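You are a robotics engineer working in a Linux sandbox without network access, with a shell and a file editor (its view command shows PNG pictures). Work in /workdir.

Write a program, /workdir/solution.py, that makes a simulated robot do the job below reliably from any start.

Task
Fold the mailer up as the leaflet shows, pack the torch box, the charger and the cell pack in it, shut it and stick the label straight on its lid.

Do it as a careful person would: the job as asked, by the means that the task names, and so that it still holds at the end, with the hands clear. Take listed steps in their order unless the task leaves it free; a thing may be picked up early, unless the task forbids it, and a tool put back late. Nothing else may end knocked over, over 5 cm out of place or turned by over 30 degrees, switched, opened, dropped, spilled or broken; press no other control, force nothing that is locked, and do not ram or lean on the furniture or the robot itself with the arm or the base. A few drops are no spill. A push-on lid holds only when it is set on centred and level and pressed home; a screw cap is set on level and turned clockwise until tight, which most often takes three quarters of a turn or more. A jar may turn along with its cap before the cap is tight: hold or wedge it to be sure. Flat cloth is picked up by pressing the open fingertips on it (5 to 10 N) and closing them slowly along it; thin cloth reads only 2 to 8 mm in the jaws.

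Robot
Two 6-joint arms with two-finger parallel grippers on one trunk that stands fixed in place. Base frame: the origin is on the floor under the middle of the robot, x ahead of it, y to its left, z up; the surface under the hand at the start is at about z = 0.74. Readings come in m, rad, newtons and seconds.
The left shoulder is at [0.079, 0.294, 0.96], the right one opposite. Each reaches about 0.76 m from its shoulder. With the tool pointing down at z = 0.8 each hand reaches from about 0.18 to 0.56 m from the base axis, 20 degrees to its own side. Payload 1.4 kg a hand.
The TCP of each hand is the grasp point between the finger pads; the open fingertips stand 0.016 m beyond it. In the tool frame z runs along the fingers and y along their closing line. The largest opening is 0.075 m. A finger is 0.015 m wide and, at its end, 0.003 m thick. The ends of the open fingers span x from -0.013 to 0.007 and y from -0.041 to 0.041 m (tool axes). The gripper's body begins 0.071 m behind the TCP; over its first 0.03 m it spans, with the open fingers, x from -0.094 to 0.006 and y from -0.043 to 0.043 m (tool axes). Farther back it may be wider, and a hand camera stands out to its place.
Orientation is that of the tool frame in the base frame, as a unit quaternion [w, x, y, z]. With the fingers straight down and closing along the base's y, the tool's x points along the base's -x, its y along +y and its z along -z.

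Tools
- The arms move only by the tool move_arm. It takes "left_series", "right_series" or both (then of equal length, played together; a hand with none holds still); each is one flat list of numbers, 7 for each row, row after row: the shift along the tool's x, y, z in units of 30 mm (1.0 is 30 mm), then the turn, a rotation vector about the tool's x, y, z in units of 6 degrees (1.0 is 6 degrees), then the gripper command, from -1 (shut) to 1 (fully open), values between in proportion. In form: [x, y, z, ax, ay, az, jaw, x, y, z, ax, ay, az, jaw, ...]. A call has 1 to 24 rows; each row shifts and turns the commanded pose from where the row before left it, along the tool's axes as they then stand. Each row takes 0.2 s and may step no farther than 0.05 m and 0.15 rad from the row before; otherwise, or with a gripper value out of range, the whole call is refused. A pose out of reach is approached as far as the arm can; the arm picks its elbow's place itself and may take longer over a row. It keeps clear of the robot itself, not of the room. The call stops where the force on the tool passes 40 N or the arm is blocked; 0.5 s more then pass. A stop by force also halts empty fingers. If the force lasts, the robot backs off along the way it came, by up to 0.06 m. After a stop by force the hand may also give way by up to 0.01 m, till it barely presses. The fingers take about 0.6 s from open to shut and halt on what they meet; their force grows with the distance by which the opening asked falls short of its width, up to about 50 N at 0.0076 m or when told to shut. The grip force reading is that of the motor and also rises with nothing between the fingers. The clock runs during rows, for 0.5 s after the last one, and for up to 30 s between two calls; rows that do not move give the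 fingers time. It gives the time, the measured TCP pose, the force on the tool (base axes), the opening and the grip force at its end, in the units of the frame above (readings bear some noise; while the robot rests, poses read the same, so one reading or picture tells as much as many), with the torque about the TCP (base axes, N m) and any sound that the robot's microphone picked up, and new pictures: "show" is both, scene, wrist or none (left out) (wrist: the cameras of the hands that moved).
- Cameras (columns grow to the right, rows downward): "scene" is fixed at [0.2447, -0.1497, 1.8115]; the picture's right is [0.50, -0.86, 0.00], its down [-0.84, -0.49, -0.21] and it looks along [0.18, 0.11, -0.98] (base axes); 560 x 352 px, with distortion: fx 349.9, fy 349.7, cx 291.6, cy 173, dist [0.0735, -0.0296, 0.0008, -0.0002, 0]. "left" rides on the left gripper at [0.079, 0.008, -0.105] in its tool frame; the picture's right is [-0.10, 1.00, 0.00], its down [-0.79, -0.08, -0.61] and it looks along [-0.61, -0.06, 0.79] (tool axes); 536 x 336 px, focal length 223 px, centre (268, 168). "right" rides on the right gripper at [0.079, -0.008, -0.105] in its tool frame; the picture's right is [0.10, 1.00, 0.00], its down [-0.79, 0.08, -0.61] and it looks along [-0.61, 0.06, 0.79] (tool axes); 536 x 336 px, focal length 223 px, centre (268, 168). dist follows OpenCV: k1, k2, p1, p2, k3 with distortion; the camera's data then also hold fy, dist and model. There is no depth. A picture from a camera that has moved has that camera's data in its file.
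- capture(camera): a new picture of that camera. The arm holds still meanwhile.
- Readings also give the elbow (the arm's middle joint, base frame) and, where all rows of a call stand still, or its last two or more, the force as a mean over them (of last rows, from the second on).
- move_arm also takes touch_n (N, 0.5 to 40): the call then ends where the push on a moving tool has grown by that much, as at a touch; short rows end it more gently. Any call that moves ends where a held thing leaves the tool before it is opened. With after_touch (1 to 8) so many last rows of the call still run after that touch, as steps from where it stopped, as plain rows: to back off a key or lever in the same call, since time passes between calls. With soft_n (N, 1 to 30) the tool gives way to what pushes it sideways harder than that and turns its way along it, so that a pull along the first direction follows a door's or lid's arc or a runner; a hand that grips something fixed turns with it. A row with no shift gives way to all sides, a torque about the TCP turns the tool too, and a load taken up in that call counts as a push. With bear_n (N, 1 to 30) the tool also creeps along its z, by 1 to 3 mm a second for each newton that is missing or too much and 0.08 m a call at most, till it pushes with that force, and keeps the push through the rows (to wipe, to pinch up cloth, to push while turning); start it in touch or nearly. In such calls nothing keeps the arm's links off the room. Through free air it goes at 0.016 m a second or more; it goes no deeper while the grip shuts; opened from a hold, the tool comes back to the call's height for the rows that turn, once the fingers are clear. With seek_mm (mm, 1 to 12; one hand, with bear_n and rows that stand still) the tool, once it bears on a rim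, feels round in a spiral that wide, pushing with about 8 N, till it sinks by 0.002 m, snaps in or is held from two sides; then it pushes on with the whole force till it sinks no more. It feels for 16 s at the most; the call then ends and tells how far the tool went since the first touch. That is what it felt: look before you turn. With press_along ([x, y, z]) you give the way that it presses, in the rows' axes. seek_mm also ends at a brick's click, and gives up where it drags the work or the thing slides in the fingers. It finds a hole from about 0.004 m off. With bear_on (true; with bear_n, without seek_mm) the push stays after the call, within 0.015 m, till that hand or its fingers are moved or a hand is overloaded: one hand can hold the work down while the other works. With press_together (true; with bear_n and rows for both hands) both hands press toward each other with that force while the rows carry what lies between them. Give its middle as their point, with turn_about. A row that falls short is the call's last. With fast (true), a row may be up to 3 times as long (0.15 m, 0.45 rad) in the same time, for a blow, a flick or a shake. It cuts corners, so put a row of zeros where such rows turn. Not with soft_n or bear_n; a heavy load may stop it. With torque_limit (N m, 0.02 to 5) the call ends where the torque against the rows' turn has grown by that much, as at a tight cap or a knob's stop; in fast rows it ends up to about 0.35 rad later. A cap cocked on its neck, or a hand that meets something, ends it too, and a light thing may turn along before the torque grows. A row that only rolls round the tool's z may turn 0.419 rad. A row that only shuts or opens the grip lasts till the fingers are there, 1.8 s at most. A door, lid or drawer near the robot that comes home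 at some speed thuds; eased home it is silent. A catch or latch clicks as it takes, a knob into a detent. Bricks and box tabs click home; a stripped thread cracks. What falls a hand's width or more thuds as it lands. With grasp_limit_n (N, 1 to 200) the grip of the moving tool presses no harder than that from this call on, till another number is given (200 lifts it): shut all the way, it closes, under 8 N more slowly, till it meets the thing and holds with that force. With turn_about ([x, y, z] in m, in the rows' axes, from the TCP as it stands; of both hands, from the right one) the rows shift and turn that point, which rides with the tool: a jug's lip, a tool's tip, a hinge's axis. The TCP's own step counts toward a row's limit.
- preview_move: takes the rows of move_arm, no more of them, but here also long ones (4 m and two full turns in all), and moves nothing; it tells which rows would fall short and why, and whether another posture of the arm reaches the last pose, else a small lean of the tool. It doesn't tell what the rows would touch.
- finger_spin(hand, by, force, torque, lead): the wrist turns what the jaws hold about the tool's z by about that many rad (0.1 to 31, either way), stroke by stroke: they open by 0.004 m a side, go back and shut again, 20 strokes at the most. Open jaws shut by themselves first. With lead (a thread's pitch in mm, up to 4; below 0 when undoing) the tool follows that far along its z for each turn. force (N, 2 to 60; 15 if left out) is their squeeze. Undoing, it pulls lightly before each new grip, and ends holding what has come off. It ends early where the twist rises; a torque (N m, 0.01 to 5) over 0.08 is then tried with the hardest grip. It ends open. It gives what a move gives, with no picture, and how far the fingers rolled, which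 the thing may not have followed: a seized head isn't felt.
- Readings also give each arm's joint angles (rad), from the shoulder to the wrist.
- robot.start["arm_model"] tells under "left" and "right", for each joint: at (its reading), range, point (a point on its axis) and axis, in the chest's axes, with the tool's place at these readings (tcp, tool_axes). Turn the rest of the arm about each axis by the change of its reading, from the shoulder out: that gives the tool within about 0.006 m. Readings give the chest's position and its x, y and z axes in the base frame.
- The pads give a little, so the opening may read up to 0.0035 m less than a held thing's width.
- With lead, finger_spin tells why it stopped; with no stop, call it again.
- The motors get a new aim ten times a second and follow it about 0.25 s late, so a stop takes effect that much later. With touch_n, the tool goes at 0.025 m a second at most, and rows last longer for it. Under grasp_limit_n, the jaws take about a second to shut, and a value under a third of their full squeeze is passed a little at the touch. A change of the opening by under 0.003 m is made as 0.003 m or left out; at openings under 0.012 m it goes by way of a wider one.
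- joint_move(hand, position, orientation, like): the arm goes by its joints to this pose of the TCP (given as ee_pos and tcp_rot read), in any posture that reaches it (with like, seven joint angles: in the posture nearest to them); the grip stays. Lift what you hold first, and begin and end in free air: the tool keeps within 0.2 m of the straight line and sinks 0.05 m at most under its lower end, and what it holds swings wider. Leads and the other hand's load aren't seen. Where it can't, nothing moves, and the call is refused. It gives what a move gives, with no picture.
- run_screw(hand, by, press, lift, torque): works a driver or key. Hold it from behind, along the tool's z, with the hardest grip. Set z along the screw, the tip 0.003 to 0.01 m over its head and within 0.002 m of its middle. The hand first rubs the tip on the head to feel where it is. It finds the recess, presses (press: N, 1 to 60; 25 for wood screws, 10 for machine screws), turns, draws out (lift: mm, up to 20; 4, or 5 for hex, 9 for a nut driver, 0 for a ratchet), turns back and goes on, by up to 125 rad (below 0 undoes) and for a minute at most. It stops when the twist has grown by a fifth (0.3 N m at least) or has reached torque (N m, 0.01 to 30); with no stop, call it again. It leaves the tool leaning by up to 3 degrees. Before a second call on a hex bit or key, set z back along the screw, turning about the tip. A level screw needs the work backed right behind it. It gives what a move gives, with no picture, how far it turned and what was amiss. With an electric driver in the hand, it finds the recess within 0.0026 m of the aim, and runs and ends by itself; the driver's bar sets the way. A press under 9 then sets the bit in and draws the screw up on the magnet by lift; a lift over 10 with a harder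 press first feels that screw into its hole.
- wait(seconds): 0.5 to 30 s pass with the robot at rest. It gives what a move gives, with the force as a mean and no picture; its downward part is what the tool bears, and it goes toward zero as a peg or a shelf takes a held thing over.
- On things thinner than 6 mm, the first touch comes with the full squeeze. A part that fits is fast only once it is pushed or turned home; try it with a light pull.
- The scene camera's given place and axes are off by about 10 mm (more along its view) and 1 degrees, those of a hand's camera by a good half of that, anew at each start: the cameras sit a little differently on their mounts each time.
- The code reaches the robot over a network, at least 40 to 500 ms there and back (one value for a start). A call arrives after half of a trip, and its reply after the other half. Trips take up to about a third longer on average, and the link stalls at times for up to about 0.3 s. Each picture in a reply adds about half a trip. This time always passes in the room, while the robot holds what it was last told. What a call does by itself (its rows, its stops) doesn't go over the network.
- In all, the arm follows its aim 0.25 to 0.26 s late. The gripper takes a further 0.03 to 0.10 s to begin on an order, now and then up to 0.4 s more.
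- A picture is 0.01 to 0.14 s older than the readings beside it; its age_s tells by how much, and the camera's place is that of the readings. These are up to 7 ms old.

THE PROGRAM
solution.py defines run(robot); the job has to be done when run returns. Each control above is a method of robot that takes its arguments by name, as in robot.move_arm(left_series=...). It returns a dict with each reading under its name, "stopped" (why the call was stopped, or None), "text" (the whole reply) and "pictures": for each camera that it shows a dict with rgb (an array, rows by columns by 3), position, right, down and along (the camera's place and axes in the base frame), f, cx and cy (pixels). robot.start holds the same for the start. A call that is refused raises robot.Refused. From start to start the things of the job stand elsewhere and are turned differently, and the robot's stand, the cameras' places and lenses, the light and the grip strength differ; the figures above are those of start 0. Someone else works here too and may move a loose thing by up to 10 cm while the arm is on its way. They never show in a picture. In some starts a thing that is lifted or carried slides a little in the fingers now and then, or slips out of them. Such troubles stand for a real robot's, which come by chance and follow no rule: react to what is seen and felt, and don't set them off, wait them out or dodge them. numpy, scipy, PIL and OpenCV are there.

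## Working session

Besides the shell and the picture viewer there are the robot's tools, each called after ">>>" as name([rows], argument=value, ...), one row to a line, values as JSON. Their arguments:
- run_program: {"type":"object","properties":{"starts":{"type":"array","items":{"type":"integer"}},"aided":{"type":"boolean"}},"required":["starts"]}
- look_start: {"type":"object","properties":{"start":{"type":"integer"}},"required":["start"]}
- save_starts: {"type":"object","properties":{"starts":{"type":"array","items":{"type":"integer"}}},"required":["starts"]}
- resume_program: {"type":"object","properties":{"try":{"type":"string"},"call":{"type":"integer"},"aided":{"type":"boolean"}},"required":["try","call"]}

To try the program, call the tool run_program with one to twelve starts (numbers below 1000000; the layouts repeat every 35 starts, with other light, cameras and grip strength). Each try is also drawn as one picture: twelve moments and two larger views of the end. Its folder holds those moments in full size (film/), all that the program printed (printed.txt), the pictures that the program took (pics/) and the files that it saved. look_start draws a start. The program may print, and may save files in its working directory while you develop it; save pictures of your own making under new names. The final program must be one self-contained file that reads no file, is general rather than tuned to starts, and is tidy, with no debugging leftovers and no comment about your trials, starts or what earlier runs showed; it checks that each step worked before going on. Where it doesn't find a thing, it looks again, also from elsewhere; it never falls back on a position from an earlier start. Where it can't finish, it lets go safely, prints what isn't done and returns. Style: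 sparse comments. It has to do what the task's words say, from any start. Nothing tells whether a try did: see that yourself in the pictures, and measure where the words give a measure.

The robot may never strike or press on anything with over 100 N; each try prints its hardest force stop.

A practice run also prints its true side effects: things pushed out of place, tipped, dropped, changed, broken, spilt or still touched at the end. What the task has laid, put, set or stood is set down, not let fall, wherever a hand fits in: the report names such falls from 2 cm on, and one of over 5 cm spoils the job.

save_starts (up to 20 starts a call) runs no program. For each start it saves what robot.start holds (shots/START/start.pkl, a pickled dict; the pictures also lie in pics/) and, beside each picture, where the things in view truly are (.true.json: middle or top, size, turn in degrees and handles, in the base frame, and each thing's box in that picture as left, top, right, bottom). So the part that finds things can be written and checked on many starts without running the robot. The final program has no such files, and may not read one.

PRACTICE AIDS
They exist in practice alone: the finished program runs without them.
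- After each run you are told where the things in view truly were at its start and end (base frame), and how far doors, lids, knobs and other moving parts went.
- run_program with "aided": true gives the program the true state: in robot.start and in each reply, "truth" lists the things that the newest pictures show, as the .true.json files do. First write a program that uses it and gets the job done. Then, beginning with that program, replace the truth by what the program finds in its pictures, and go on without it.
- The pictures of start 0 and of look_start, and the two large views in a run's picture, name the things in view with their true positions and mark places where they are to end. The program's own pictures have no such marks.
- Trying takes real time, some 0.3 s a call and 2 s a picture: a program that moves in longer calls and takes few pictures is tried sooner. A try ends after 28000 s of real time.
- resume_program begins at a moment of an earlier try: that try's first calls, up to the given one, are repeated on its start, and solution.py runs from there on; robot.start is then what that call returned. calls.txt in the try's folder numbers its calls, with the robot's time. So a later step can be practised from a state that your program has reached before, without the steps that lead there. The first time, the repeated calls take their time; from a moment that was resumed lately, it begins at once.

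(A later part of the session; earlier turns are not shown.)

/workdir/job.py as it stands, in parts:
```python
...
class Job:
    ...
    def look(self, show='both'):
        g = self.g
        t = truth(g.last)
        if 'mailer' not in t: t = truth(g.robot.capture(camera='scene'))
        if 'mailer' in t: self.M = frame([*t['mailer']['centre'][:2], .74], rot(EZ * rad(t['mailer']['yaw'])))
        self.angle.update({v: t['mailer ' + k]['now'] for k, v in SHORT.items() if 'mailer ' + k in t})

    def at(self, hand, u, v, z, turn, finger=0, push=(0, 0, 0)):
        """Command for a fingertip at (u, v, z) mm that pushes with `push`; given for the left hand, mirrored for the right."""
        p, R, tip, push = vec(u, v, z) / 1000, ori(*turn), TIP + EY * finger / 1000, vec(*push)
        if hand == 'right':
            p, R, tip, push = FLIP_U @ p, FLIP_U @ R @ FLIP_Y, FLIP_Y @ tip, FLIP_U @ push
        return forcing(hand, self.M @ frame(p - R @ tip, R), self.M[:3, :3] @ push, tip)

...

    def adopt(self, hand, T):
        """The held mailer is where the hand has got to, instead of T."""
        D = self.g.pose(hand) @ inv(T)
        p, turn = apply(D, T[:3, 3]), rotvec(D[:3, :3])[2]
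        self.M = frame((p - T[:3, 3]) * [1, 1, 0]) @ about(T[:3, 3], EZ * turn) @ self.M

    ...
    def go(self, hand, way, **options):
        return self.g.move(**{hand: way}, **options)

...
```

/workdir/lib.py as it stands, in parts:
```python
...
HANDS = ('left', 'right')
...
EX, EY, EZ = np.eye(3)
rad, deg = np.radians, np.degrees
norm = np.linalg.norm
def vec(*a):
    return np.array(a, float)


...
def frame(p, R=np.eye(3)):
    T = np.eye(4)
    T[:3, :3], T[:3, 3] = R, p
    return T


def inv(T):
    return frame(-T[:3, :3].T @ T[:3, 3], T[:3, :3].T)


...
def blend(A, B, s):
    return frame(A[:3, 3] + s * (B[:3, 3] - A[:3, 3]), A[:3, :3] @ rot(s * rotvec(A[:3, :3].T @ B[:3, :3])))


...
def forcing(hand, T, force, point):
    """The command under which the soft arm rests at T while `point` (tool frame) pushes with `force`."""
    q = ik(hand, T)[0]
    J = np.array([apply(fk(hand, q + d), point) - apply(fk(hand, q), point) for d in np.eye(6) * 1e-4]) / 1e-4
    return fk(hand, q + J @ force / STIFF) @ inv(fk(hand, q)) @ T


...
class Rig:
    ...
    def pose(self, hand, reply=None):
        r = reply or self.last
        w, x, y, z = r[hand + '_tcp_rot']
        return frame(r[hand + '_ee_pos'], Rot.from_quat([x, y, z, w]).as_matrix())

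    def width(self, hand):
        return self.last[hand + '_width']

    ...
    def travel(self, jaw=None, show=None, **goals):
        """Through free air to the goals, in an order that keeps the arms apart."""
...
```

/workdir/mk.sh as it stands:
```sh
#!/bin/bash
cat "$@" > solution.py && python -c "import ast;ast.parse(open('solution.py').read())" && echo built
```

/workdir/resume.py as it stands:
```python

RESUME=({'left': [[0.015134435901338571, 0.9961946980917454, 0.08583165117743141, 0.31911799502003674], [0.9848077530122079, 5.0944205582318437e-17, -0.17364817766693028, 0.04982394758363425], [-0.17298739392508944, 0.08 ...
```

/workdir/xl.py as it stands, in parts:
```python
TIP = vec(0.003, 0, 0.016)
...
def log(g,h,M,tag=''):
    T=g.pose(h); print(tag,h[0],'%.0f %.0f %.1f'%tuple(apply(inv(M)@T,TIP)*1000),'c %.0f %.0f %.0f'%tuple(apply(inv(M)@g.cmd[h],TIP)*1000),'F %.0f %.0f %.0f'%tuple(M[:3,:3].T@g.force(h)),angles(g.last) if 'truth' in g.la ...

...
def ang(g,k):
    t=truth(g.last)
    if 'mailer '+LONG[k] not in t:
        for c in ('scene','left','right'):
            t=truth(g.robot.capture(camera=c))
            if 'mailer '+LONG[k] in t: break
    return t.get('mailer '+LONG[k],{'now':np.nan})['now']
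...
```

```bash
cd /workdir; cat > m2.py <<'E'

def run(robot):
    j=Job(robot); g=j.g; L,R=HANDS
    j.look()
    T=g.cmd[L]
    j.go(L,[(T,.03),T,T@frame(-EZ*.06),(j.at(L,-60,-100,90,(0,28,0)),0)],step=.02,show='both'); log(g,L,j.M,'L off')
    j.look()
    pin=(90,22,-35)
    g.travel(right=j.at(R,-10,28,70,pin),jaw=0); j.pin(R,-10,28,pin)
    def arc(a,fn=4.5,ft=0,r=47):
        s,c=np.sin(rad(a)),np.cos(rad(a))
        return j.at(L,-22,-61.5-r*c-4*s,r*s+1.5-4*c,(0,28,np.interp(a,[40,110],[25,0])),0,(0,fn*s+ft*c,fn*c-ft*s))
    j.go(L,[arc(20,0,0,85),arc(20,0),arc(40,2),arc(65),arc(90),arc(105,4.5,1),arc(120,4.5,2)],step=.012,show='both'); log(g,L,j.M,'120')
    j.look()
    j.go(L,[arc(135,6,4)],step=.012,show='both'); log(g,L,j.M,'135')
    j.go(L,[arc(145,9,6)],step=.012,show='both'); log(g,L,j.M,'145')
    T=g.pose(R); j.go(R,[frame(EZ*.004)@T,j.at(R,-120,28,90,pin)],step=.02,show='both'); log(g,L,j.M,'unpin')
    for a,f in ((150,15),(160,22),(170,30)):
        j.look()
        j.go(L,arc(a,f*np.cos(rad(180-a)),f*np.sin(rad(a))),step=.008,rest=2,show='both'); log(g,L,j.M,'press %d'%f)
    T=g.pose(L)
    j.go(L,[T,arc(130,0),arc(90,0,0,70),arc(80,0,0,100)],step=.015,show='both'); log(g,R,j.M,'off')
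E
./mk.sh lib.py card.py xl.py job.py m2.py resume.py; python dry.py .4 0 -89
```

```text
built
calls 14!! call 6 [] {'trunk': -0.011} {}
```

```bash
cd /workdir; sed -i 's/np.interp(a,\[40,110\],\[25,0\])/np.interp(a,[40,110],[10,0])/; s/arc(20,0,0,85),arc(20,0),/arc(28,0,0,78),arc(25,0),/' m2.py; ./mk.sh lib.py card.py xl.py job.py m2.py resume.py; python dry.py .4 0 -89
```

```text
built
calls 13
```

>>> resume_program(try="047_start1", call=45, aided=true)

```text
start 1: the program ran to its end; ended at 149 s after 13 calls; force stops 2, the hardest at 54 N; side effects: none; picture: runs/062_start1/film.png
truly, at the start (base frame, m): mailer middle [0.411, 0.055, 0.741], turned -83.0 degrees; torch box middle [0.312, 0.351, 0.753], turned 141.0 degrees; mailer inside top [0.415, 0.055, 0.743], turned -83.0 degrees; charger middle [0.607, 0.314, 0.751], turned 164.0 degrees; cell pack middle [0.317, -0.252, 0.752], turned -79.0 degrees; label middle [0.479, -0.366, 0.815], turned -77.0 degrees; mailer right front ear middle [0.334, -0.078, 0.741], turned to -0.0 degrees (shut 90.0, open 0.0); mailer right wall top middle [0.43, -0.109, 0.741], turned to 0.0 degrees (shut 90.0, open 0.0); mailer right inner wall middle [0.434, -0.143, 0.741], turned to 0.0 degrees (shut 90.0, open 0.0); mailer right outer wall middle [0.426, -0.075, 0.741], turned to 0.0 degrees (shut 90.0, open 0.0); mailer left front ear middle [0.306, 0.166, 0.741], turned to -0.0 degrees (shut 90.0, open 0.0); mailer front wall middle [0.319, 0.044, 0.741], turned to 0.0 degrees (shut 90.0, open 0.0); mailer left outer wall middle [0.396, 0.184, 0.741], turned to 0.0 degrees (shut 90.0, open 0.0); mailer left wall top middle [0.392, 0.218, 0.741], turned to 0.0 degrees (shut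 90.0, open 0.0); mailer left inner wall middle [0.388, 0.252, 0.741], turned to 0.0 degrees (shut 90.0, open 0.0); mailer right back ear middle [0.517, -0.056, 0.741], turned to 0.0 degrees (shut 90.0, open 0.0)
truly, at the end (base frame, m): mailer middle [0.584, -0.058, 0.741], turned -121.0 degrees; torch box middle [0.312, 0.351, 0.753], turned 141.0 degrees; mailer inside top [0.587, -0.06, 0.743], turned -121.0 degrees; charger middle [0.607, 0.314, 0.751], turned 164.0 degrees; label middle [0.479, -0.366, 0.815], turned -77.0 degrees; mailer front wall middle [0.509, -0.013, 0.759], turned to 33.1 degrees (shut 90.0, open 0.0); mailer right front ear middle [0.446, -0.118, 0.758], turned to 1.1 degrees (shut 90.0, open 0.0); mailer right outer wall middle [0.516, -0.169, 0.741], turned to -0.0 degrees (shut 90.0, open 0.0); mailer right wall top middle [0.498, -0.199, 0.742], turned to 0.2 degrees (shut 90.0, open 0.0); mailer left front ear middle [0.574, 0.091, 0.758], turned to 0.1 degrees (shut 90.0, open 0.0); mailer right inner wall middle [0.48, -0.228, 0.742], turned to -0.0 degrees (shut 90.0, open 0.0); mailer right back ear middle [0.587, -0.204, 0.766], turned to 0.6 degrees (shut 90.0, open 0.0); mailer left outer wall middle [0.652, 0.053, 0.742], turned to 0.0 degrees (shut 90.0, open 0.0); mailer right lid wing middle [0.634, -0.218, 0.847], turned to 0.0 degrees (shut 90.0, open 0.0); mailer left wall top middle [0.67, 0.082, 0.742], turned to 0.2 degrees (shut 90.0, open 0.0); mailer back wall middle [0.652, -0.1, 0.767], turned to 54.9 degrees (shut 90.0, open 0.0)
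truly, parts that move: mailer right front ear turns from 90 (shut) to 0 (open) degrees: -0 at the start, -0 to 1.9 on the way, 1.1 at the end; mailer right wall top turns from 90 (shut) to 0 (open) degrees: 0 at the start, 0 to 0.2 on the way, 0.2 at the end; mailer right inner wall turns from 90 (shut) to 0 (open) degrees: 0 at the start, 0 to 0 on the way, -0 at the end; mailer right outer wall turns from 90 (shut) to 0 (open) degrees: 0 at the start, 0 to 2 on the way, -0 at the end; mailer left front ear turns from 90 (shut) to 0 (open) degrees: -0 at the start, -0 to 0.1 on the way, 0.1 at the end; mailer front wall turns from 90 (shut) to 0 (open) degrees: 0 at the start, 0 to 84.5 on the way, 33.1 at the end; mailer left outer wall turns from 90 (shut) to 0 (open) degrees: 0 at the start, 0 to 0.8 on the way, 0 at the end; mailer left wall top turns from 90 (shut) to 0 (open) degrees: 0 at the start, 0 to 0.3 on the way, 0.2 at the end
L off l -58 -98 92.6 c -60 -100 90 F 2 2 0 Lo=1 F=42 B=56 eRF=1 eLB=10 wL=14 |419 -1 741 y-90 t0
   ! stopped in row 11 (right hand): the arm was blocked (hand on something outside); the commanded pose is now the measured one
pin r -2 40 20.2 c -2 40 20 F 0 -0 0 F=41 B=56 lid=8 eRF=1 eLB=10 eRB=1 |423 4 741 y-90 t0
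120 l -30 -35 38.4 c -28 -27 39 F -1 -3 -0 F=53 B=56 lid=8 eRF=1 eLB=10 eRB=1 |482 -6 743 y-101 t1
135 l -32 -63 17.5 c -33 -37 15 F -2 -9 3 F=34 B=55 eRF=1 eLB=10 eRB=1 |530 -23 741 y-111 t0
145 l -36 -63 2.0 c -40 -52 -7 F -1 -7 5 F=22 B=55 eRF=1 eLB=10 eRB=1 |535 -28 745 y-114 t3
unpin l -35 -63 2.3 c -40 -52 -7 F -0 -3 5 F=22 B=55 lid=8 eRF=1 eRB=1 |535 -28 745 y-114 t3
   ! left hand : row 9 (row 9: the arm can't take that pose from this posture; short by 0.008 m and 0.035 rad) / stopped in row 9 (left hand): the force on the tool passed its limit at 54 N
press 15 l -18 -120 1.9 c -18 -120 2 F 0 -2 0 F=27 B=55 eRF=1 eRB=1 |548 -37 741 y-117 t0
   ! left hand : row 4 (row 4: joint 4 at its end (1 is at the shoulder); short by 0.009 m and 0.017 rad) / stopped in row 4 (left hand): the force on the tool passed its limit at 40 N (the
press 22 l -16 -97 3.7 c -16 -97 4 F -1 6 -1 F=32 B=55 eRF=1 eRB=1 |573 -53 741 y-120 t0
   ! left hand : row 2 (row 2: joint 4 at its end (1 is at the shoulder); short by 0.007 m and 0.017 rad)
press 30 l -14 -107 3.7 c -14 -107 4 F 1 1 2 F=33 B=55 eRF=1 eRB=1 |584 -58 741 y-121 t0
   ! left hand : row 2 (row 2: joint 4 at its end (1 is at the shoulder); short by 0.012 m and 0.035 rad)
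off r 121 -41 76.7 c 120 -41 77 F 0 0 1 F=33 B=55 eRF=1 eRB=1 |584 -58 741 y-121 t0
```

```bash
cd /workdir
cat > m2.py <<'E'

def run(robot):
    j=Job(robot); g=j.g; L,R=HANDS
    j.look()
    def arc(a,fn=4.5,ft=0,r=47,u=-30):
        s,c=np.sin(rad(a)),np.cos(rad(a))
        return j.at(L,u,-61.5-r*c-2*s,r*s+1.5-2*c,(0,25,0),-12,(0,fn*s+ft*c,fn*c-ft*s))
    j.go(L,[(arc(88,2,0,36,-45),.024),arc(88,3),arc(105,4.5,2),arc(120,4.5,4)],step=.008,show='both'); log(g,L,j.M,'120')
    for a,fn,ft in ((132,6,5),(140,9,6)):
        j.look()
        j.go(L,[arc(a,fn,ft)],step=.008,show='both'); log(g,L,j.M,a)
    if ang(g,'F')<120: return
    T=g.pose(R); j.go(R,[frame(EZ*.004)@T,j.at(R,-120,15,90,(90,18,-25))],step=.02,show='both'); log(g,L,j.M,'unpin')
    for a,f in ((145,15),(150,22),(160,30)):
        j.look()
        j.go(L,arc(a,f*np.cos(rad(180-a)),f*np.sin(rad(a))),step=.008,rest=2,show='both'); log(g,L,j.M,'press %d'%f)
        if g.last['stopped']: break
    T=g.pose(L)
    j.go(L,[T,arc(130,0),arc(90,0,0,70),arc(80,0,0,100)],step=.015,show='both'); log(g,R,j.M,'off')
E
python res.py 047_start1 49; ./mk.sh lib.py card.py xl.py job.py m2.py resume.py; ANG="dict(F=130)" python dry.py .4 0 -89
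```

```text
123.4 123.4
built
calls 8
```

>>> resume_program(try="047_start1", call=49, aided=true)

```text
start 1: the program ran to its end; ended at 131 s after 3 calls; force stops 0; side effects: sp mailer is still touched; sp mailer front is still touched; picture: runs/063_start1/film.png
truly, at the start (base frame, m): mailer middle [0.411, 0.055, 0.741], turned -83.0 degrees; torch box middle [0.312, 0.351, 0.753], turned 141.0 degrees; mailer inside top [0.415, 0.055, 0.743], turned -83.0 degrees; charger middle [0.607, 0.314, 0.751], turned 164.0 degrees; cell pack middle [0.317, -0.252, 0.752], turned -79.0 degrees; label middle [0.479, -0.366, 0.815], turned -77.0 degrees; mailer right front ear middle [0.334, -0.078, 0.741], turned to -0.0 degrees (shut 90.0, open 0.0); mailer right wall top middle [0.43, -0.109, 0.741], turned to 0.0 degrees (shut 90.0, open 0.0); mailer right inner wall middle [0.434, -0.143, 0.741], turned to 0.0 degrees (shut 90.0, open 0.0); mailer right outer wall middle [0.426, -0.075, 0.741], turned to 0.0 degrees (shut 90.0, open 0.0); mailer left front ear middle [0.306, 0.166, 0.741], turned to -0.0 degrees (shut 90.0, open 0.0); mailer front wall middle [0.319, 0.044, 0.741], turned to 0.0 degrees (shut 90.0, open 0.0); mailer left outer wall middle [0.396, 0.184, 0.741], turned to 0.0 degrees (shut 90.0, open 0.0); mailer left wall top middle [0.392, 0.218, 0.741], turned to 0.0 degrees (shut 90.0, open 0.0); mailer left inner wall middle [0.388, 0.252, 0.741], turned to 0.0 degrees (shut 90.0, open 0.0); mailer right back ear middle [0.517, -0.056, 0.741], turned to 0.0 degrees (shut 90.0, open 0.0)
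truly, at the end (base frame, m): mailer middle [0.4, -0.001, 0.741], turned -89.0 degrees; mailer inside top [0.404, -0.001, 0.743], turned -89.0 degrees; charger middle [0.607, 0.314, 0.751], turned 164.0 degrees; cell pack middle [0.317, -0.252, 0.752], turned -79.0 degrees; label middle [0.479, -0.366, 0.815], turned -77.0 degrees; mailer front wall middle [0.343, -0.001, 0.772], turned to 98.0 degrees (shut 90.0, open 0.0); mailer left front ear middle [0.341, 0.121, 0.771], turned to 0.1 degrees (shut 90.0, open 0.0); mailer right outer wall middle [0.402, -0.131, 0.742], turned to 0.5 degrees (shut 90.0, open 0.0); mailer back wall middle [0.48, 0.0, 0.768], turned to 55.6 degrees (shut 90.0, open 0.0); mailer right back ear middle [0.48, -0.122, 0.767], turned to 0.6 degrees (shut 90.0, open 0.0); mailer left outer wall middle [0.399, 0.129, 0.742], turned to 0.7 degrees (shut 90.0, open 0.0); mailer right front ear middle [0.345, -0.124, 0.771], turned to 1.2 degrees (shut 90.0, open 0.0); mailer right wall top middle [0.402, -0.165, 0.742], turned to 0.2 degrees (shut 90.0, open 0.0); mailer left wall top middle [0.398, 0.164, 0.742], turned to 0.3 degrees (shut 90.0, open 0.0); mailer left back ear middle [0.473, 0.122, 0.769], turned to 10.2 degrees (shut 90.0, open 0.0); mailer right inner wall middle [0.403, -0.2, 0.743], turned to 0.0 degrees (shut 90.0, open 0.0)
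truly, parts that move: mailer right front ear turns from 90 (shut) to 0 (open) degrees: -0 at the start, -0 to 1.2 on the way, 1.2 at the end; mailer right wall top turns from 90 (shut) to 0 (open) degrees: 0 at the start, 0 to 0.2 on the way, 0.2 at the end; mailer right inner wall turns from 90 (shut) to 0 (open) degrees: 0 at the start, 0 to 0 on the way, 0 at the end; mailer right outer wall turns from 90 (shut) to 0 (open) degrees: 0 at the start, 0 to 0.5 on the way, 0.5 at the end; mailer left front ear turns from 90 (shut) to 0 (open) degrees: -0 at the start, -0 to 0.1 on the way, 0.1 at the end; mailer front wall turns from 90 (shut) to 0 (open) degrees: 0 at the start, 0 to 98.7 on the way, 98 at the end; mailer left outer wall turns from 90 (shut) to 0 (open) degrees: 0 at the start, 0 to 0.8 on the way, 0.7 at the end; mailer left wall top turns from 90 (shut) to 0 (open) degrees: 0 at the start, 0 to 0.3 on the way, 0.3 at the end
120 l -37 -43 36.4 c -40 -23 31 F -3 -7 3 Lo=1 F=97 B=56 lid=8 eRF=1 eLB=10 eRB=1 |400 -1 741 y-89 t0
132 l -40 -43 26.3 c -46 -25 18 F 2 -2 1 Lo=1 F=99 B=56 lid=8 eRF=1 eLB=10 eRB=1 |400 -1 741 y-89 t0
140 l -45 -45 14.9 c -53 -26 6 F -1 -4 3 Lo=1 F=98 B=56 lid=8 eRF=1 eLB=10 eRB=1 |400 -1 741 y-89 t0
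```

```bash
cd /workdir; python - <<'E'
s=open('job.py').read()
s=s.replace('''    def adopt(self''','''    def track(self, hand, T, jaw=None, limit=0.06, **options):
        """Moves toward T and carries over the lead that the command has over the loaded arm."""
        g = self.g
        lead = inv(g.pose(hand)) @ g.cmd[hand]
        lead = blend(np.eye(4), lead, min(1, limit / max(norm(lead[:3, 3]), 1e-6)))
        return self.go(hand, (T @ lead, g.jaw[hand] if jaw is None else jaw), **{'step': 0.01, **options})

    def adopt(self''',1)
open('job.py','w').write(s)
E
cat > m2.py <<'E'

def run(robot):
    j=Job(robot); g=j.g; L,R=HANDS
    j.look()
    def arc(a,fn=0,ft=0,r=50,u=-30):
        s,c=np.sin(rad(a)),np.cos(rad(a))
        return j.at(L,u,-61.5-r*c-2*s,r*s+1.5-2*c,(0,25,0),-12,(0,fn*s+ft*c,fn*c-ft*s))
    j.go(L,[(arc(88,2,0,36,-45),.024),arc(88,3),arc(100,4.5)],step=.008,show='wrist'); log(g,L,j.M,'100')
    for a in (110,120,130,138,145):
        j.look()
        j.track(L,arc(a),show='wrist'); log(g,L,j.M,a)
    if ang(g,'F')<120: return
    j.go(L,forcing(L,g.pose(L),-EZ*12,TIP-EY*.012),step=.008); log(g,L,j.M,'vertical')
    T=g.pose(R); j.go(R,[frame(EZ*.004)@T,j.at(R,-120,15,90,(90,18,-25))],step=.02,show='both'); log(g,L,j.M,'unpin')
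    for a,f in ((145,16),(150,23),(158,30)):
        j.look()
        j.go(L,arc(a,f*np.cos(rad(180-a)),f*np.sin(rad(a))),step=.008,rest=2,show='both'); log(g,L,j.M,'press %d'%f)
        if g.last['stopped']: break
    T=g.pose(L)
    j.go(L,[T,arc(130,0),arc(90,0,0,70),arc(80,0,0,100)],step=.015,show='both'); log(g,R,j.M,'off')
E
./mk.sh lib.py card.py xl.py job.py m2.py resume.py; ANG="dict(F=130)" python dry.py .4 0 -89
```

```text
built
calls 12
```

>>> resume_program(try="047_start1", call=49, aided=true)

```text
start 1: the program ran to its end; ended at 151 s after 12 calls; force stops 0; side effects: none; picture: runs/064_start1/film.png
truly, at the start (base frame, m): mailer middle [0.411, 0.055, 0.741], turned -83.0 degrees; torch box middle [0.312, 0.351, 0.753], turned 141.0 degrees; mailer inside top [0.415, 0.055, 0.743], turned -83.0 degrees; charger middle [0.607, 0.314, 0.751], turned 164.0 degrees; cell pack middle [0.317, -0.252, 0.752], turned -79.0 degrees; label middle [0.479, -0.366, 0.815], turned -77.0 degrees; mailer right front ear middle [0.334, -0.078, 0.741], turned to -0.0 degrees (shut 90.0, open 0.0); mailer right wall top middle [0.43, -0.109, 0.741], turned to 0.0 degrees (shut 90.0, open 0.0); mailer right inner wall middle [0.434, -0.143, 0.741], turned to 0.0 degrees (shut 90.0, open 0.0); mailer right outer wall middle [0.426, -0.075, 0.741], turned to 0.0 degrees (shut 90.0, open 0.0); mailer left front ear middle [0.306, 0.166, 0.741], turned to -0.0 degrees (shut 90.0, open 0.0); mailer front wall middle [0.319, 0.044, 0.741], turned to 0.0 degrees (shut 90.0, open 0.0); mailer left outer wall middle [0.396, 0.184, 0.741], turned to 0.0 degrees (shut 90.0, open 0.0); mailer left wall top middle [0.392, 0.218, 0.741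], turned to 0.0 degrees (shut 90.0, open 0.0); mailer left inner wall middle [0.388, 0.252, 0.741], turned to 0.0 degrees (shut 90.0, open 0.0); mailer right back ear middle [0.517, -0.056, 0.741], turned to 0.0 degrees (shut 90.0, open 0.0)
truly, at the end (base frame, m): mailer middle [0.453, -0.009, 0.741], turned -92.0 degrees; mailer inside top [0.457, -0.009, 0.743], turned -92.0 degrees; charger middle [0.607, 0.314, 0.751], turned 164.0 degrees; cell pack middle [0.317, -0.252, 0.752], turned -79.0 degrees; label middle [0.479, -0.366, 0.815], turned -77.0 degrees; mailer right front ear middle [0.38, -0.128, 0.771], turned to -1.2 degrees (shut 90.0, open 0.0); mailer front wall middle [0.385, -0.006, 0.772], turned to 77.4 degrees (shut 90.0, open 0.0); mailer right outer wall middle [0.449, -0.139, 0.742], turned to 0.0 degrees (shut 90.0, open 0.0); mailer left front ear middle [0.389, 0.116, 0.771], turned to -1.2 degrees (shut 90.0, open 0.0); mailer right wall top middle [0.447, -0.173, 0.742], turned to 0.2 degrees (shut 90.0, open 0.0); mailer right inner wall middle [0.446, -0.208, 0.742], turned to 0.0 degrees (shut 90.0, open 0.0); mailer right back ear middle [0.527, -0.134, 0.767], turned to 0.6 degrees (shut 90.0, open 0.0); mailer right lid wing middle [0.573, -0.124, 0.849], turned to 0.0 degrees (shut 90.0, open 0.0); mailer left outer wall middle [0.458, 0.121, 0.742], turned to 0.0 degrees (shut 90.0, open 0.0); mailer left wall top middle [0.46, 0.156, 0.742], turned to 0.3 degrees (shut 90.0, open 0.0); mailer back wall middle [0.533, -0.012, 0.768], turned to 56.1 degrees (shut 90.0, open 0.0)
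truly, parts that move: mailer right front ear turns from 90 (shut) to 0 (open) degrees: -0 at the start, -3.7 to 1.2 on the way, -1.2 at the end; mailer right wall top turns from 90 (shut) to 0 (open) degrees: 0 at the start, 0 to 0.2 on the way, 0.2 at the end; mailer right inner wall turns from 90 (shut) to 0 (open) degrees: 0 at the start, 0 to 0 on the way, 0 at the end; mailer right outer wall turns from 90 (shut) to 0 (open) degrees: 0 at the start, 0 to 0.5 on the way, 0 at the end; mailer left front ear turns from 90 (shut) to 0 (open) degrees: -0 at the start, -3.7 to 0.1 on the way, -1.2 at the end; mailer front wall turns from 90 (shut) to 0 (open) degrees: 0 at the start, 0 to 136.7 on the way, 77.4 at the end; mailer left outer wall turns from 90 (shut) to 0 (open) degrees: 0 at the start, 0 to 0.8 on the way, 0 at the end; mailer left wall top turns from 90 (shut) to 0 (open) degrees: 0 at the start, 0 to 0.3 on the way, 0.3 at the end
100 l -36 -39 50.9 c -25 -9 60 F -3 -8 -0 Lo=1 F=98 B=56 eRF=1 eLB=10 eRB=1 |400 -1 741 y-89 t0
110 l -35 -33 50.0 c -19 -5 58 F -3 -5 1 Lo=1 F=105 B=56 eRF=1 eLB=10 eRB=1 |400 -1 741 y-89 t0
120 l -31 -26 48.0 c -14 2 54 F -3 -5 1 Lo=1 F=115 B=56 eRF=1 eLB=10 eRB=1 |400 -1 741 y-89 t0
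130 l -27 -17 43.7 c -13 9 48 F -3 -6 2 F=128 B=56 eRF=1 eLB=10 eRB=1 |400 -1 741 y-89 t0
138 l -27 -12 39.7 c -15 12 40 F -4 -6 3 F=135 B=56 eLF=-1 eRF=-1 eLB=10 eRB=1 |400 -1 741 y-89 t0
145 l -28 -11 37.5 c -19 15 32 F -4 -9 5 F=137 B=56 eLF=-4 eRF=-4 eLB=10 eRB=1 |400 -1 741 y-89 t0
vertical l -40 -34 21.1 c -56 -36 4 F 0 -1 5 F=128 B=56 eLF=-1 eRF=-1 eLB=10 eRB=1 |400 -1 741 y-89 t0
unpin l -50 -38 12.7 c -56 -36 4 F 0 -1 1 F=84 B=55 eLF=-1 eRF=-1 eRB=1 |422 1 741 y-94 t0
press 16 l -50 -53 6.5 c -62 -44 -14 F 1 -4 8 F=86 eLF=-1 eRF=-1 eLB=10 eRB=1 |431 2 741 y-94 t0
press 23 l -49 -63 5.1 c -76 -60 -36 F 2 -4 16 F=89 eLF=-1 eRF=-1 eLB=10 eRB=1 |431 2 741 y-94 t0
press 30 l -50 -63 3.4 c -91 -75 -59 F 2 -2 25 F=89 eLF=-1 eRF=-1 eLB=10 eRB=1 |431 2 741 y-94 t0
off r 122 -6 92.1 c 123 -5 90 F -0 1 -1 F=77 B=56 eLF=-1 eRF=-1 eRB=1 |453 -9 741 y-92 t0
```

```bash
cd /workdir
tail -18 runs/060_start1/solution.py; sed -n 140,153p runs/060_start1/calls.txt; cat runs/057_start1/printed.txt | tail -12 | cut -c1-170; cat runs/058_start1/printed.txt | cut -c1-170
```

```text
        self.go(hand, (T, 0), step=0.005, rest=6, grasp_limit_n=45, show='both'); log(g, hand, self.M, 'pinch %.4f' % g.width(hand))
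        self.go(hand, [(T, 0.04), T, T, frame(EZ * 0.07) @ T], step=0.02, show='both'); log(g, hand, self.M, 'off')

def run(robot):
    j=Job(robot); g=j.g; L,R=HANDS
    j.look()
    g.move(left=frame(EX*.06)@g.cmd[L],right=frame(EX*.06)@g.cmd[R],step=.015,show='both'); log(g,L,j.M,'out'); j.look()
    T=g.pose(L); j.go(L,(T,.014),rest=2)
    palm=vec(.003,0,-.071)
    up=lambda v,z,lean,f=0: forcing(L,j.at(L,-95,v,z,(90,lean,0)),-EZ*f,palm)
    j.go(L,[(up(10,30,40),.014),up(35,28,52)],step=.01,show='both'); log(g,L,j.M,'tilt')
    for f in (0,6,12,20,30):
        j.go(L,up(35,12,52,f),step=.01,rest=2,show='wrist'); log(g,L,j.M,'palm %d'%f)
    j.go(L,(g.cmd[L],0),rest=6,grasp_limit_n=30,show='wrist'); log(g,L,j.M,'pinch %.4f'%g.width(L))
    T=up(35,20,52)
    j.go(L, [(g.cmd[L],.02),T,(T, 0.04), T, frame(EZ * 0.07) @ T], step=0.02, show='both'); log(g, L, j.M, 'off')

RESUME=({'left': [[-0.8468858757141937, 0.05233595624294387, 0.5291930282986915, 0.3820564487394066], [0.04438340805235461, 0.998629534754574, -0.027733831425202086, 0.11359908453027424], [-0.5299192642332048, 2.169145338654674e-17, -0.8480480961564258, 0.7771585273312024], [0.0, 0.0, 0.0, 1.0]], 'right': [[-0.0031309693797397717, -0.9968570230675096, 0.07915979150885907, 0.3251], [-0.8947327869229746, 0.038144993200723176, 0.44496988605833077, -0.0379], [-0.4465909056796725, -0.06943367378080814, -0.8920400932186346, 0.7763], [0.0, 0.0, 0.0, 1.0]]}, {'left': 0.0, 'right': 0.0})
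140 362.9 s move_arm
141 365.7 s move_arm
142 368.7 s move_arm
143 370.7 s move_arm
144 373.0 s move_arm
145 375.0 s move_arm
146 377.3 s move_arm
147 379.5 s move_arm
148 382.0 s move_arm
149 384.6 s move_arm
150 387.3 s move_arm
151 391.9 s move_arm
   ! stopped in row 1 (left hand): the held thing left the tool; the commanded pose is now the measured one
wig l -75 -3 44.4 c -75 -3 44 F 1 -2 1 Li=115 Lt=24 Lo=90 F=88 eLF=90 eRF=70 eLB=89 eRB=83 wL=14 |398 15 742 y-94 t0
[0.446, 0.107, 0.777]
wig l -73 -4 35.8 c -79 -23 23 F 1 2 2 Li=117 Lt=28 Lo=90 F=88 B=78 eLF=90 eRF=70 eLB=90 eRB=83 |396 15 742 y-94 t0
78.1
wig l -74 -9 30.9 c -79 -23 23 F 2 2 1 Li=118 Lt=30 Lo=90 F=89 B=79 eLF=90 eRF=70 eLB=90 eRB=83 |392 17 741 y-93 t0
78.8
   ! stopped in row 3 (left hand): the held thing left the tool; the commanded pose is now the measured one
rock l -74 -2 31.9 c -74 -2 32 F -1 0 -0 Li=118 Lt=30 Lo=90 F=89 B=79 eLF=90 eRF=70 eLB=90 eRB=83 |393 17 742 y-93 t0
79.1
rock l -75 -11 27.5 c -78 -17 23 F -1 -1 1 Li=121 Lt=28 Lo=90 F=89 B=80 eLF=90 eRF=70 eLB=90 eRB=83 |391 18 742 y-93 t0
79.7
pinch 0.0282 2 l -80 -7 26.6 c -95 -8 22 F 2 -1 2 Li=124 Lt=33 Lo=90 F=89 B=80 eLF=90 eRF=70 eLB=90 eRB=83 |392 18 742 y-93 t0
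   ! stopped in row 3 (left hand): the held thing left the tool; the commanded pose is now the measured one
pinch 0.0202 3 l -84 -5 26.3 c -84 -5 26 F 1 -0 1 Li=123 Lt=43 Lo=90 F=89 B=81 eLF=90 eRF=70 eLB=90 eRB=83 |393 18 742 y-93 t0
   ! stopped in row 3 (left hand): the held thing left the tool; the commanded pose is now the measured one
pinch 0.0136 7 l -86 -5 26.2 c -86 -5 26 F 0 0 -1 Li=124 Lt=49 Lo=90 F=89 eLF=90 eRF=70 eLB=90 eRB=83 wL=14 |393 17 742 y-93 t0
pinch 0.0086 39 l -90 -5 25.6 c -95 -8 22 F 2 1 3 Li=122 Lt=57 Lo=90 F=89 eLF=90 eRF=70 eLB=90 eRB=83 wL=14 |393 18 742 y-93 t0
pinch 0.0086 l -90 -5 25.6 c -95 -8 22 F 2 -1 -0 Li=122 Lt=58 Lo=90 F=89 eLF=90 eRF=70 eLB=90 eRB=83 wL=14 |394 19 742 y-93 t0
off l -95 -9 90.0 c -95 -8 92 F 2 3 -0 Li=75 Lt=32 Lo=55 F=88 eLF=89 eRF=70 eLB=86 eRB=83 |394 21 742 y-93 t1
free r 204 -55 188.2 c 205 -54 191 F -1 -0 -1 Li=74 Lt=32 Lo=52 F=59 B=65 lid=9 tuck=-6 eLF=89 eRF=70 eLB=86 wL=14 |399 20 741 y-91 t0
```

```bash
cd /workdir; cat > m2.py <<'E'

def snd(g): return [l for l in g.last['text'].split('\n') if 'sound' in l or 'click' in l]
def run(robot):
    j=Job(robot); g=j.g; L,R=HANDS
    j.look()
    palm=vec(.003,0,-.071)
    up=lambda v,z,lean,f=0: forcing(L,j.at(L,-95,v,z,(90,lean,0)),-EZ*f,palm)
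    st=lambda t: log(g,L,j.M,t+' w%.1f f%.0f'%(g.width(L)*1000,g.last['left_finger_force']))
    j.go(L,(up(35,24,52),0),rest=8,grasp_limit_n=6,show='wrist'); st('light')
    for f in (0,8,16,24,30):
        j.go(L,(up(35,14,52,f),0),step=.01,rest=2,show='wrist'); st('palm %d'%f)
    for n in (15,45):
        j.go(L,(g.cmd[L],0),rest=6,grasp_limit_n=n,show='wrist'); st('pinch')
    T=up(35,20,52)
    j.go(L, [T,(T, 0.04), T, frame(EZ * 0.07) @ T], step=0.02, show='both'); log(g, L, j.M, 'off')
E
python res.py 060_start1 144; ./mk.sh lib.py card.py xl.py job.py m2.py resume.py; python dry.py .463 .016 -95
```

```text
373.0 373.0
built
calls 9
```

>>> resume_program(try="060_start1", call=144, aided=true)

```text
start 1: the program ran to its end; ended at 397 s after 9 calls; force stops 0; side effects: sp mailer front is still touched; sp mailer right front ear is still touched; picture: runs/065_start1/film.png
truly, at the start (base frame, m): mailer middle [0.411, 0.055, 0.741], turned -83.0 degrees; torch box middle [0.312, 0.351, 0.753], turned 141.0 degrees; mailer inside top [0.415, 0.055, 0.743], turned -83.0 degrees; charger middle [0.607, 0.314, 0.751], turned 164.0 degrees; cell pack middle [0.317, -0.252, 0.752], turned -79.0 degrees; label middle [0.479, -0.366, 0.815], turned -77.0 degrees; mailer right front ear middle [0.334, -0.078, 0.741], turned to -0.0 degrees (shut 90.0, open 0.0); mailer right wall top middle [0.43, -0.109, 0.741], turned to 0.0 degrees (shut 90.0, open 0.0); mailer right inner wall middle [0.434, -0.143, 0.741], turned to 0.0 degrees (shut 90.0, open 0.0); mailer right outer wall middle [0.426, -0.075, 0.741], turned to 0.0 degrees (shut 90.0, open 0.0); mailer left front ear middle [0.306, 0.166, 0.741], turned to -0.0 degrees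 (shut 90.0, open 0.0); mailer front wall middle [0.319, 0.044, 0.741], turned to 0.0 degrees (shut 90.0, open 0.0); mailer left outer wall middle [0.396, 0.184, 0.741], turned to 0.0 degrees (shut 90.0, open 0.0); mailer left wall top middle [0.392, 0.218, 0.741], turned to 0.0 degrees (shut 90.0, open 0.0); mailer left inner wall middle [0.388, 0.252, 0.741], turned to 0.0 degrees (shut 90.0, open 0.0); mailer right back ear middle [0.517, -0.056, 0.741], turned to 0.0 degrees (shut 90.0, open 0.0)
truly, at the end (base frame, m): mailer middle [0.466, 0.012, 0.744], turned -95.0 degrees; torch box middle [0.312, 0.351, 0.753], turned 141.0 degrees; charger middle [0.607, 0.314, 0.751], turned 164.0 degrees; cell pack middle [0.316, -0.254, 0.752], turned -82.0 degrees; label middle [0.482, -0.361, 0.815], turned -80.0 degrees; mailer left wall top middle [0.475, 0.109, 0.805], turned to 79.9 degrees (shut 90.0, open 0.0); mailer right front ear middle [0.418, -0.09, 0.777], turned to 64.0 degrees (shut 90.0, open 0.0); mailer left lid wing middle [0.529, 0.119, 0.864], turned to 12.8 degrees (shut 90.0, open 0.0); mailer left inner wall middle [0.475, 0.104, 0.775], turned to 99.3 degrees (shut 90.0, open 0.0); mailer left outer wall middle [0.476, 0.111, 0.773], turned to 89.6 degrees (shut 90.0, open 0.0); mailer left back ear middle [0.511, 0.104, 0.773], turned to 89.5 degrees (shut 90.0, open 0.0); mailer front wall middle [0.403, 0.019, 0.775], turned to 87.2 degrees (shut 90.0, open 0.0); mailer left front ear middle [0.44, 0.111, 0.773], turned to 89.5 degrees (shut 90.0, open 0.0); mailer right outer wall middle [0.454, -0.117, 0.747], turned to 0.1 degrees (shut 90.0, open 0.0); mailer right back ear middle [0.492, -0.088, 0.777], turned to 82.8 degrees (shut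 90.0, open 0.0); mailer lid middle [0.524, 0.01, 0.866], turned to 9.2 degrees (shut 90.0, open 0.0)
truly, parts that move: mailer right front ear turns from 90 (shut) to 0 (open) degrees: -0 at the start, -0 to 70.1 on the way, 64 at the end; mailer right wall top turns from 90 (shut) to 0 (open) degrees: 0 at the start, 0 to 0.1 on the way, 0.1 at the end; mailer right inner wall turns from 90 (shut) to 0 (open) degrees: 0 at the start, 0 to 0 on the way, 0 at the end; mailer right outer wall turns from 90 (shut) to 0 (open) degrees: 0 at the start, 0 to 0.1 on the way, 0.1 at the end; mailer left front ear turns from 90 (shut) to 0 (open) degrees: -0 at the start, -0 to 90 on the way, 89.5 at the end; mailer front wall turns from 90 (shut) to 0 (open) degrees: 0 at the start, 0 to 89.4 on the way, 87.2 at the end; mailer left outer wall turns from 90 (shut) to 0 (open) degrees: 0 at the start, 0 to 90.5 on the way, 89.6 at the end; mailer left wall top turns from 90 (shut) to 0 (open) degrees: 0 at the start, 0 to 80.5 on the way, 79.9 at the end
light w9.0 f8 l -85 33 30.8 c -95 35 24 F 2 -3 3 Li=120 Lt=59 Lo=90 F=86 eLF=90 eRF=70 eLB=90 eRB=83 wL=14 |472 10 744 y-97 t1
palm 0 w9.0 f8 l -84 33 29.6 c -95 35 14 F 0 -7 12 Li=119 Lt=61 Lo=90 F=86 eLF=90 eRF=70 eLB=90 eRB=83 wL=14 |472 9 744 y-97 t1
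palm 8 w9.0 f8 l -84 32 27.4 c -108 2 -22 F -1 -7 18 Li=118 Lt=62 Lo=90 F=86 eLF=90 eRF=70 eLB=90 eRB=83 wL=14 |472 9 744 y-97 t1
palm 16 w9.0 f7 l -83 31 25.2 c -122 -34 -54 F 1 -8 25 Li=114 Lt=66 Lo=90 F=86 eLF=90 eRF=70 eLB=90 eRB=83 wL=14 |473 9 744 y-97 t1
palm 24 w9.0 f8 l -85 25 16.2 c -137 -72 -79 F 2 -6 29 Li=111 Lt=69 Lo=90 F=85 eLF=90 eRF=70 eLB=90 eRB=83 wL=14 |473 9 744 y-97 t1
palm 30 w9.2 f9 l -84 24 13.4 c -149 -103 -95 F 3 -4 32 Li=104 Lt=77 Lo=90 F=85 eLF=90 eRF=69 eLB=90 eRB=83 wL=14 |473 9 744 y-97 t1
   ! heard: click, click
pinch w9.0 f14 l -84 24 13.0 c -149 -103 -95 F 2 -6 33 Li=100 Lt=80 Lo=90 F=85 eLF=90 eRF=69 eLB=90 eRB=83 wL=14 |473 9 744 y-97 t1
pinch w8.8 f52 l -84 24 13.1 c -149 -103 -95 F 0 -4 32 Li=100 Lt=80 Lo=90 F=85 eLF=90 eRF=69 eLB=90 eRB=83 wL=14 |473 9 744 y-97 t1
off l -93 33 87.2 c -95 35 90 F 0 1 -1 Li=99 Lt=80 Lo=90 F=87 eLF=90 eRF=64 eLB=90 eRB=83 wL=13 |466 12 744 y-95 t1
```

```bash
cd /workdir
head -20 runs/057_start1/printed.txt | cut -c1-150; sed -n '/^def run/,/^RESUME/p' runs/057_start1/solution.py | head -30 | cut -c1-200; cat runs/053_start1/printed.txt | cut -c1-150 | tail -14;  sed -n '/^def run/,/^RESUME/p' runs/053_start1/solution.py | head -20 | cut -c1-200
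```

```text
F open l -69 -11 57.6 c -79 -23 23 F -8 -10 21 Li=105 Lt=7 Lo=91 F=89 B=65 eLF=107 eRF=70 eLB=91 eRB=83 |396 15 741 y-94 t0
65.4
wait l -71 -11 57.2 c -79 -23 23 F -6 -9 22 Li=109 Lt=7 Lo=90 F=88 eLF=90 eRF=70 eLB=90 eRB=83 wL=14 |396 15 741 y-94 t0
[0.45, 0.106, 0.78]
wait l -73 -9 54.6 c -79 -23 23 F -4 -7 18 Li=112 Lt=12 Lo=90 F=88 eLF=90 eRF=70 eLB=91 eRB=83 wL=14 |396 15 741 y-94 t0
[0.448, 0.106, 0.779]
wait l -73 -6 44.3 c -79 -23 23 F -2 -0 6 Li=114 Lt=24 Lo=90 F=88 eLF=90 eRF=70 eLB=90 eRB=83 wL=14 |396 15 741 y-94 t0
[0.445, 0.107, 0.777]
   ! stopped in row 1 (left hand): the held thing left the tool; the commanded pose is now the measured one
wig l -75 -3 44.4 c -75 -3 44 F 1 -2 1 Li=115 Lt=24 Lo=90 F=88 eLF=90 eRF=70 eLB=89 eRB=83 wL=14 |398 15 742 y-94 t0
[0.446, 0.107, 0.777]
wig l -73 -4 35.8 c -79 -23 23 F 1 2 2 Li=117 Lt=28 Lo=90 F=88 B=78 eLF=90 eRF=70 eLB=90 eRB=83 |396 15 742 y-94 t0
78.1
wig l -74 -9 30.9 c -79 -23 23 F 2 2 1 Li=118 Lt=30 Lo=90 F=89 B=79 eLF=90 eRF=70 eLB=90 eRB=83 |392 17 741 y-93 t0
78.8
   ! stopped in row 3 (left hand): the held thing left the tool; the commanded pose is now the measured one
rock l -74 -2 31.9 c -74 -2 32 F -1 0 -0 Li=118 Lt=30 Lo=90 F=89 B=79 eLF=90 eRF=70 eLB=90 eRB=83 |393 17 742 y-93 t0
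79.1
rock l -75 -11 27.5 c -78 -17 23 F -1 -1 1 Li=121 Lt=28 Lo=90 F=89 B=80 eLF=90 eRF=70 eLB=90 eRB=83 |391 18 742 y-93 t0
79.7
def run(robot):
    j=Job(robot); g=j.g; L,R=HANDS
    j.look(); j.angle.update(B=65,F=90,eLF=90,eLB=90,eRF=90,eRB=90,lid=9)
    j.go(R,j.M@fold({'F':-5})['F']@inv(j.M)@g.cmd[R],step=.005); log(g,L,j.M,'F open'); print(B(g))
    for i in range(3):
        g.last=robot.wait(seconds=15); log(g,L,j.M,'wait'); print(B(g))
    T=g.cmd[L]
    for i in range(3):
        j.go(L,[T@frame(EY*d) for d in (.02,-.02)*5]+[T],step=.04); log(g,L,j.M,'wig'); print(B(g))
    j.look()
    for i in range(2):
        j.go(L,[about(g.pose(L)[:3,3],j.M[:3,1]*a)@T for a in (.14,-.14)*4]+[T],step=.05,turn=.14); log(g,L,j.M,'rock'); print(B(g))

RESUME=({'left': [[-0.8622124584997493, 0.06550986979326905, 0.5022928760867384, 0.3735189202450862], [0.03909993043381019, 0.9972507202070029, -0.06294598070317882, 0.09641285208759647], [-0.50503551
nudge l -66 61 113.1 c -65 52 113 F -1 7 -3 F=92 B=90 lid=10 tuck=-7 eRF=50 eLB=90 eRB=83 wL=16 |387 33 743 y-91 t1
nudged l -199 64 110.6 c -200 60 110 F -1 0 -1 F=92 eRF=50 eLB=90 eRB=83 wL=14 |387 33 743 y-91 t1
lift l -140 9 67.2 c -135 -8 58 F -1 1 1 Li=89 Lt=13 F=92 eLF=85 eRF=67 eLB=90 eRB=83 |391 20 742 y-93 t0
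out l -262 -7 50.4 c -265 -8 50 F 1 -2 0 Li=41 Lt=2 F=92 B=65 eLF=85 eRF=68 eRB=83 |391 20 742 y-93 t0
in l -173 -5 6.3 c -174 -8 6 F -1 1 -1 Li=57 Lt=6 F=92 eLF=85 eRF=69 eLB=90 eRB=83 |391 20 742 y-93 t0
up l -147 1 59.5 c -142 -8 62 F -2 0 -1 Li=61 Lt=8 Lo=36 F=92 eLF=88 eRF=70 eLB=90 eRB=83 wL=14 |392 21 742 y-93 t0
up l -96 -2 84.7 c -95 -13 79 F -2 -0 2 Li=68 Lt=9 Lo=67 F=92 eLF=89 eRF=70 eLB=90 eRB=83 wL=14 |391 21 742 y-93 t0
back l -171 -4 68.9 c -174 -8 67 F 0 -1 0 Li=45 Lt=4 Lo=38 F=92 eLF=89 eRF=70 eLB=90 eRB=83 wL=14 |391 21 742 y-93 t0
62 l -78 -7 75.4 c -74 -15 75 F -2 1 -1 Li=42 Lt=4 Lo=89 F=92 eLF=90 eRF=70 eLB=90 eRB=83 wL=14 |391 21 742 y-93 t0
45 l -72 -12 61.9 c -70 -22 58 F -2 1 -1 Li=68 Lt=9 Lo=90 F=92 eLF=90 eRF=70 eLB=91 eRB=83 wL=14 |391 21 742 y-93 t0
25 l -67 -10 54.5 c -61 -19 51 F -3 1 -1 Li=91 Lt=13 Lo=90 F=92 B=65 eLF=90 eRF=70 eLB=92 eRB=83 wL=14 |391 20 742 y-93 t0
0 l -62 -4 57.4 c -73 -15 23 F -8 -9 19 Li=104 Lt=8 Lo=91 F=92 B=65 eLF=104 eRF=70 eLB=91 eRB=83 |396 15 741 y-94 t0
pinch 0.0440 l -69 1 57.7 c -95 -8 22 F -4 -11 23 Li=106 Lt=6 Lo=90 F=92 B=66 eLF=90 eRF=70 eLB=90 eRB=83 |402 13 741 y-96 t0
off l -90 -5 92.5 c -95 -8 92 F 0 1 -1 Li=78 Lt=7 Lo=78 F=92 eLF=90 eRF=70 eLB=88 eRB=83 wL=14 |396 19 742 y-94 t0
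def run(robot):
    j=Job(robot); g=j.g; L,R=HANDS
    j.look(); j.angle.update(B=65,F=90,eLF=90,eLB=90,eRF=90,eRB=90,lid=9); j.grip=(R,inv(j.M)@g.pose(R))
    j.nudge_back(L); j.roll_side(L)

RESUME=({'left': [[-1.0, -4.1401869926352316e-17, -1.2492698598879066e-17, 0.3], [-6.398264072895401e-17, 1.0, 4.603031468116751e-18, 0.3], [-1.558691372790499e-17, 9.954026248499916e-18, -0.999999999
```

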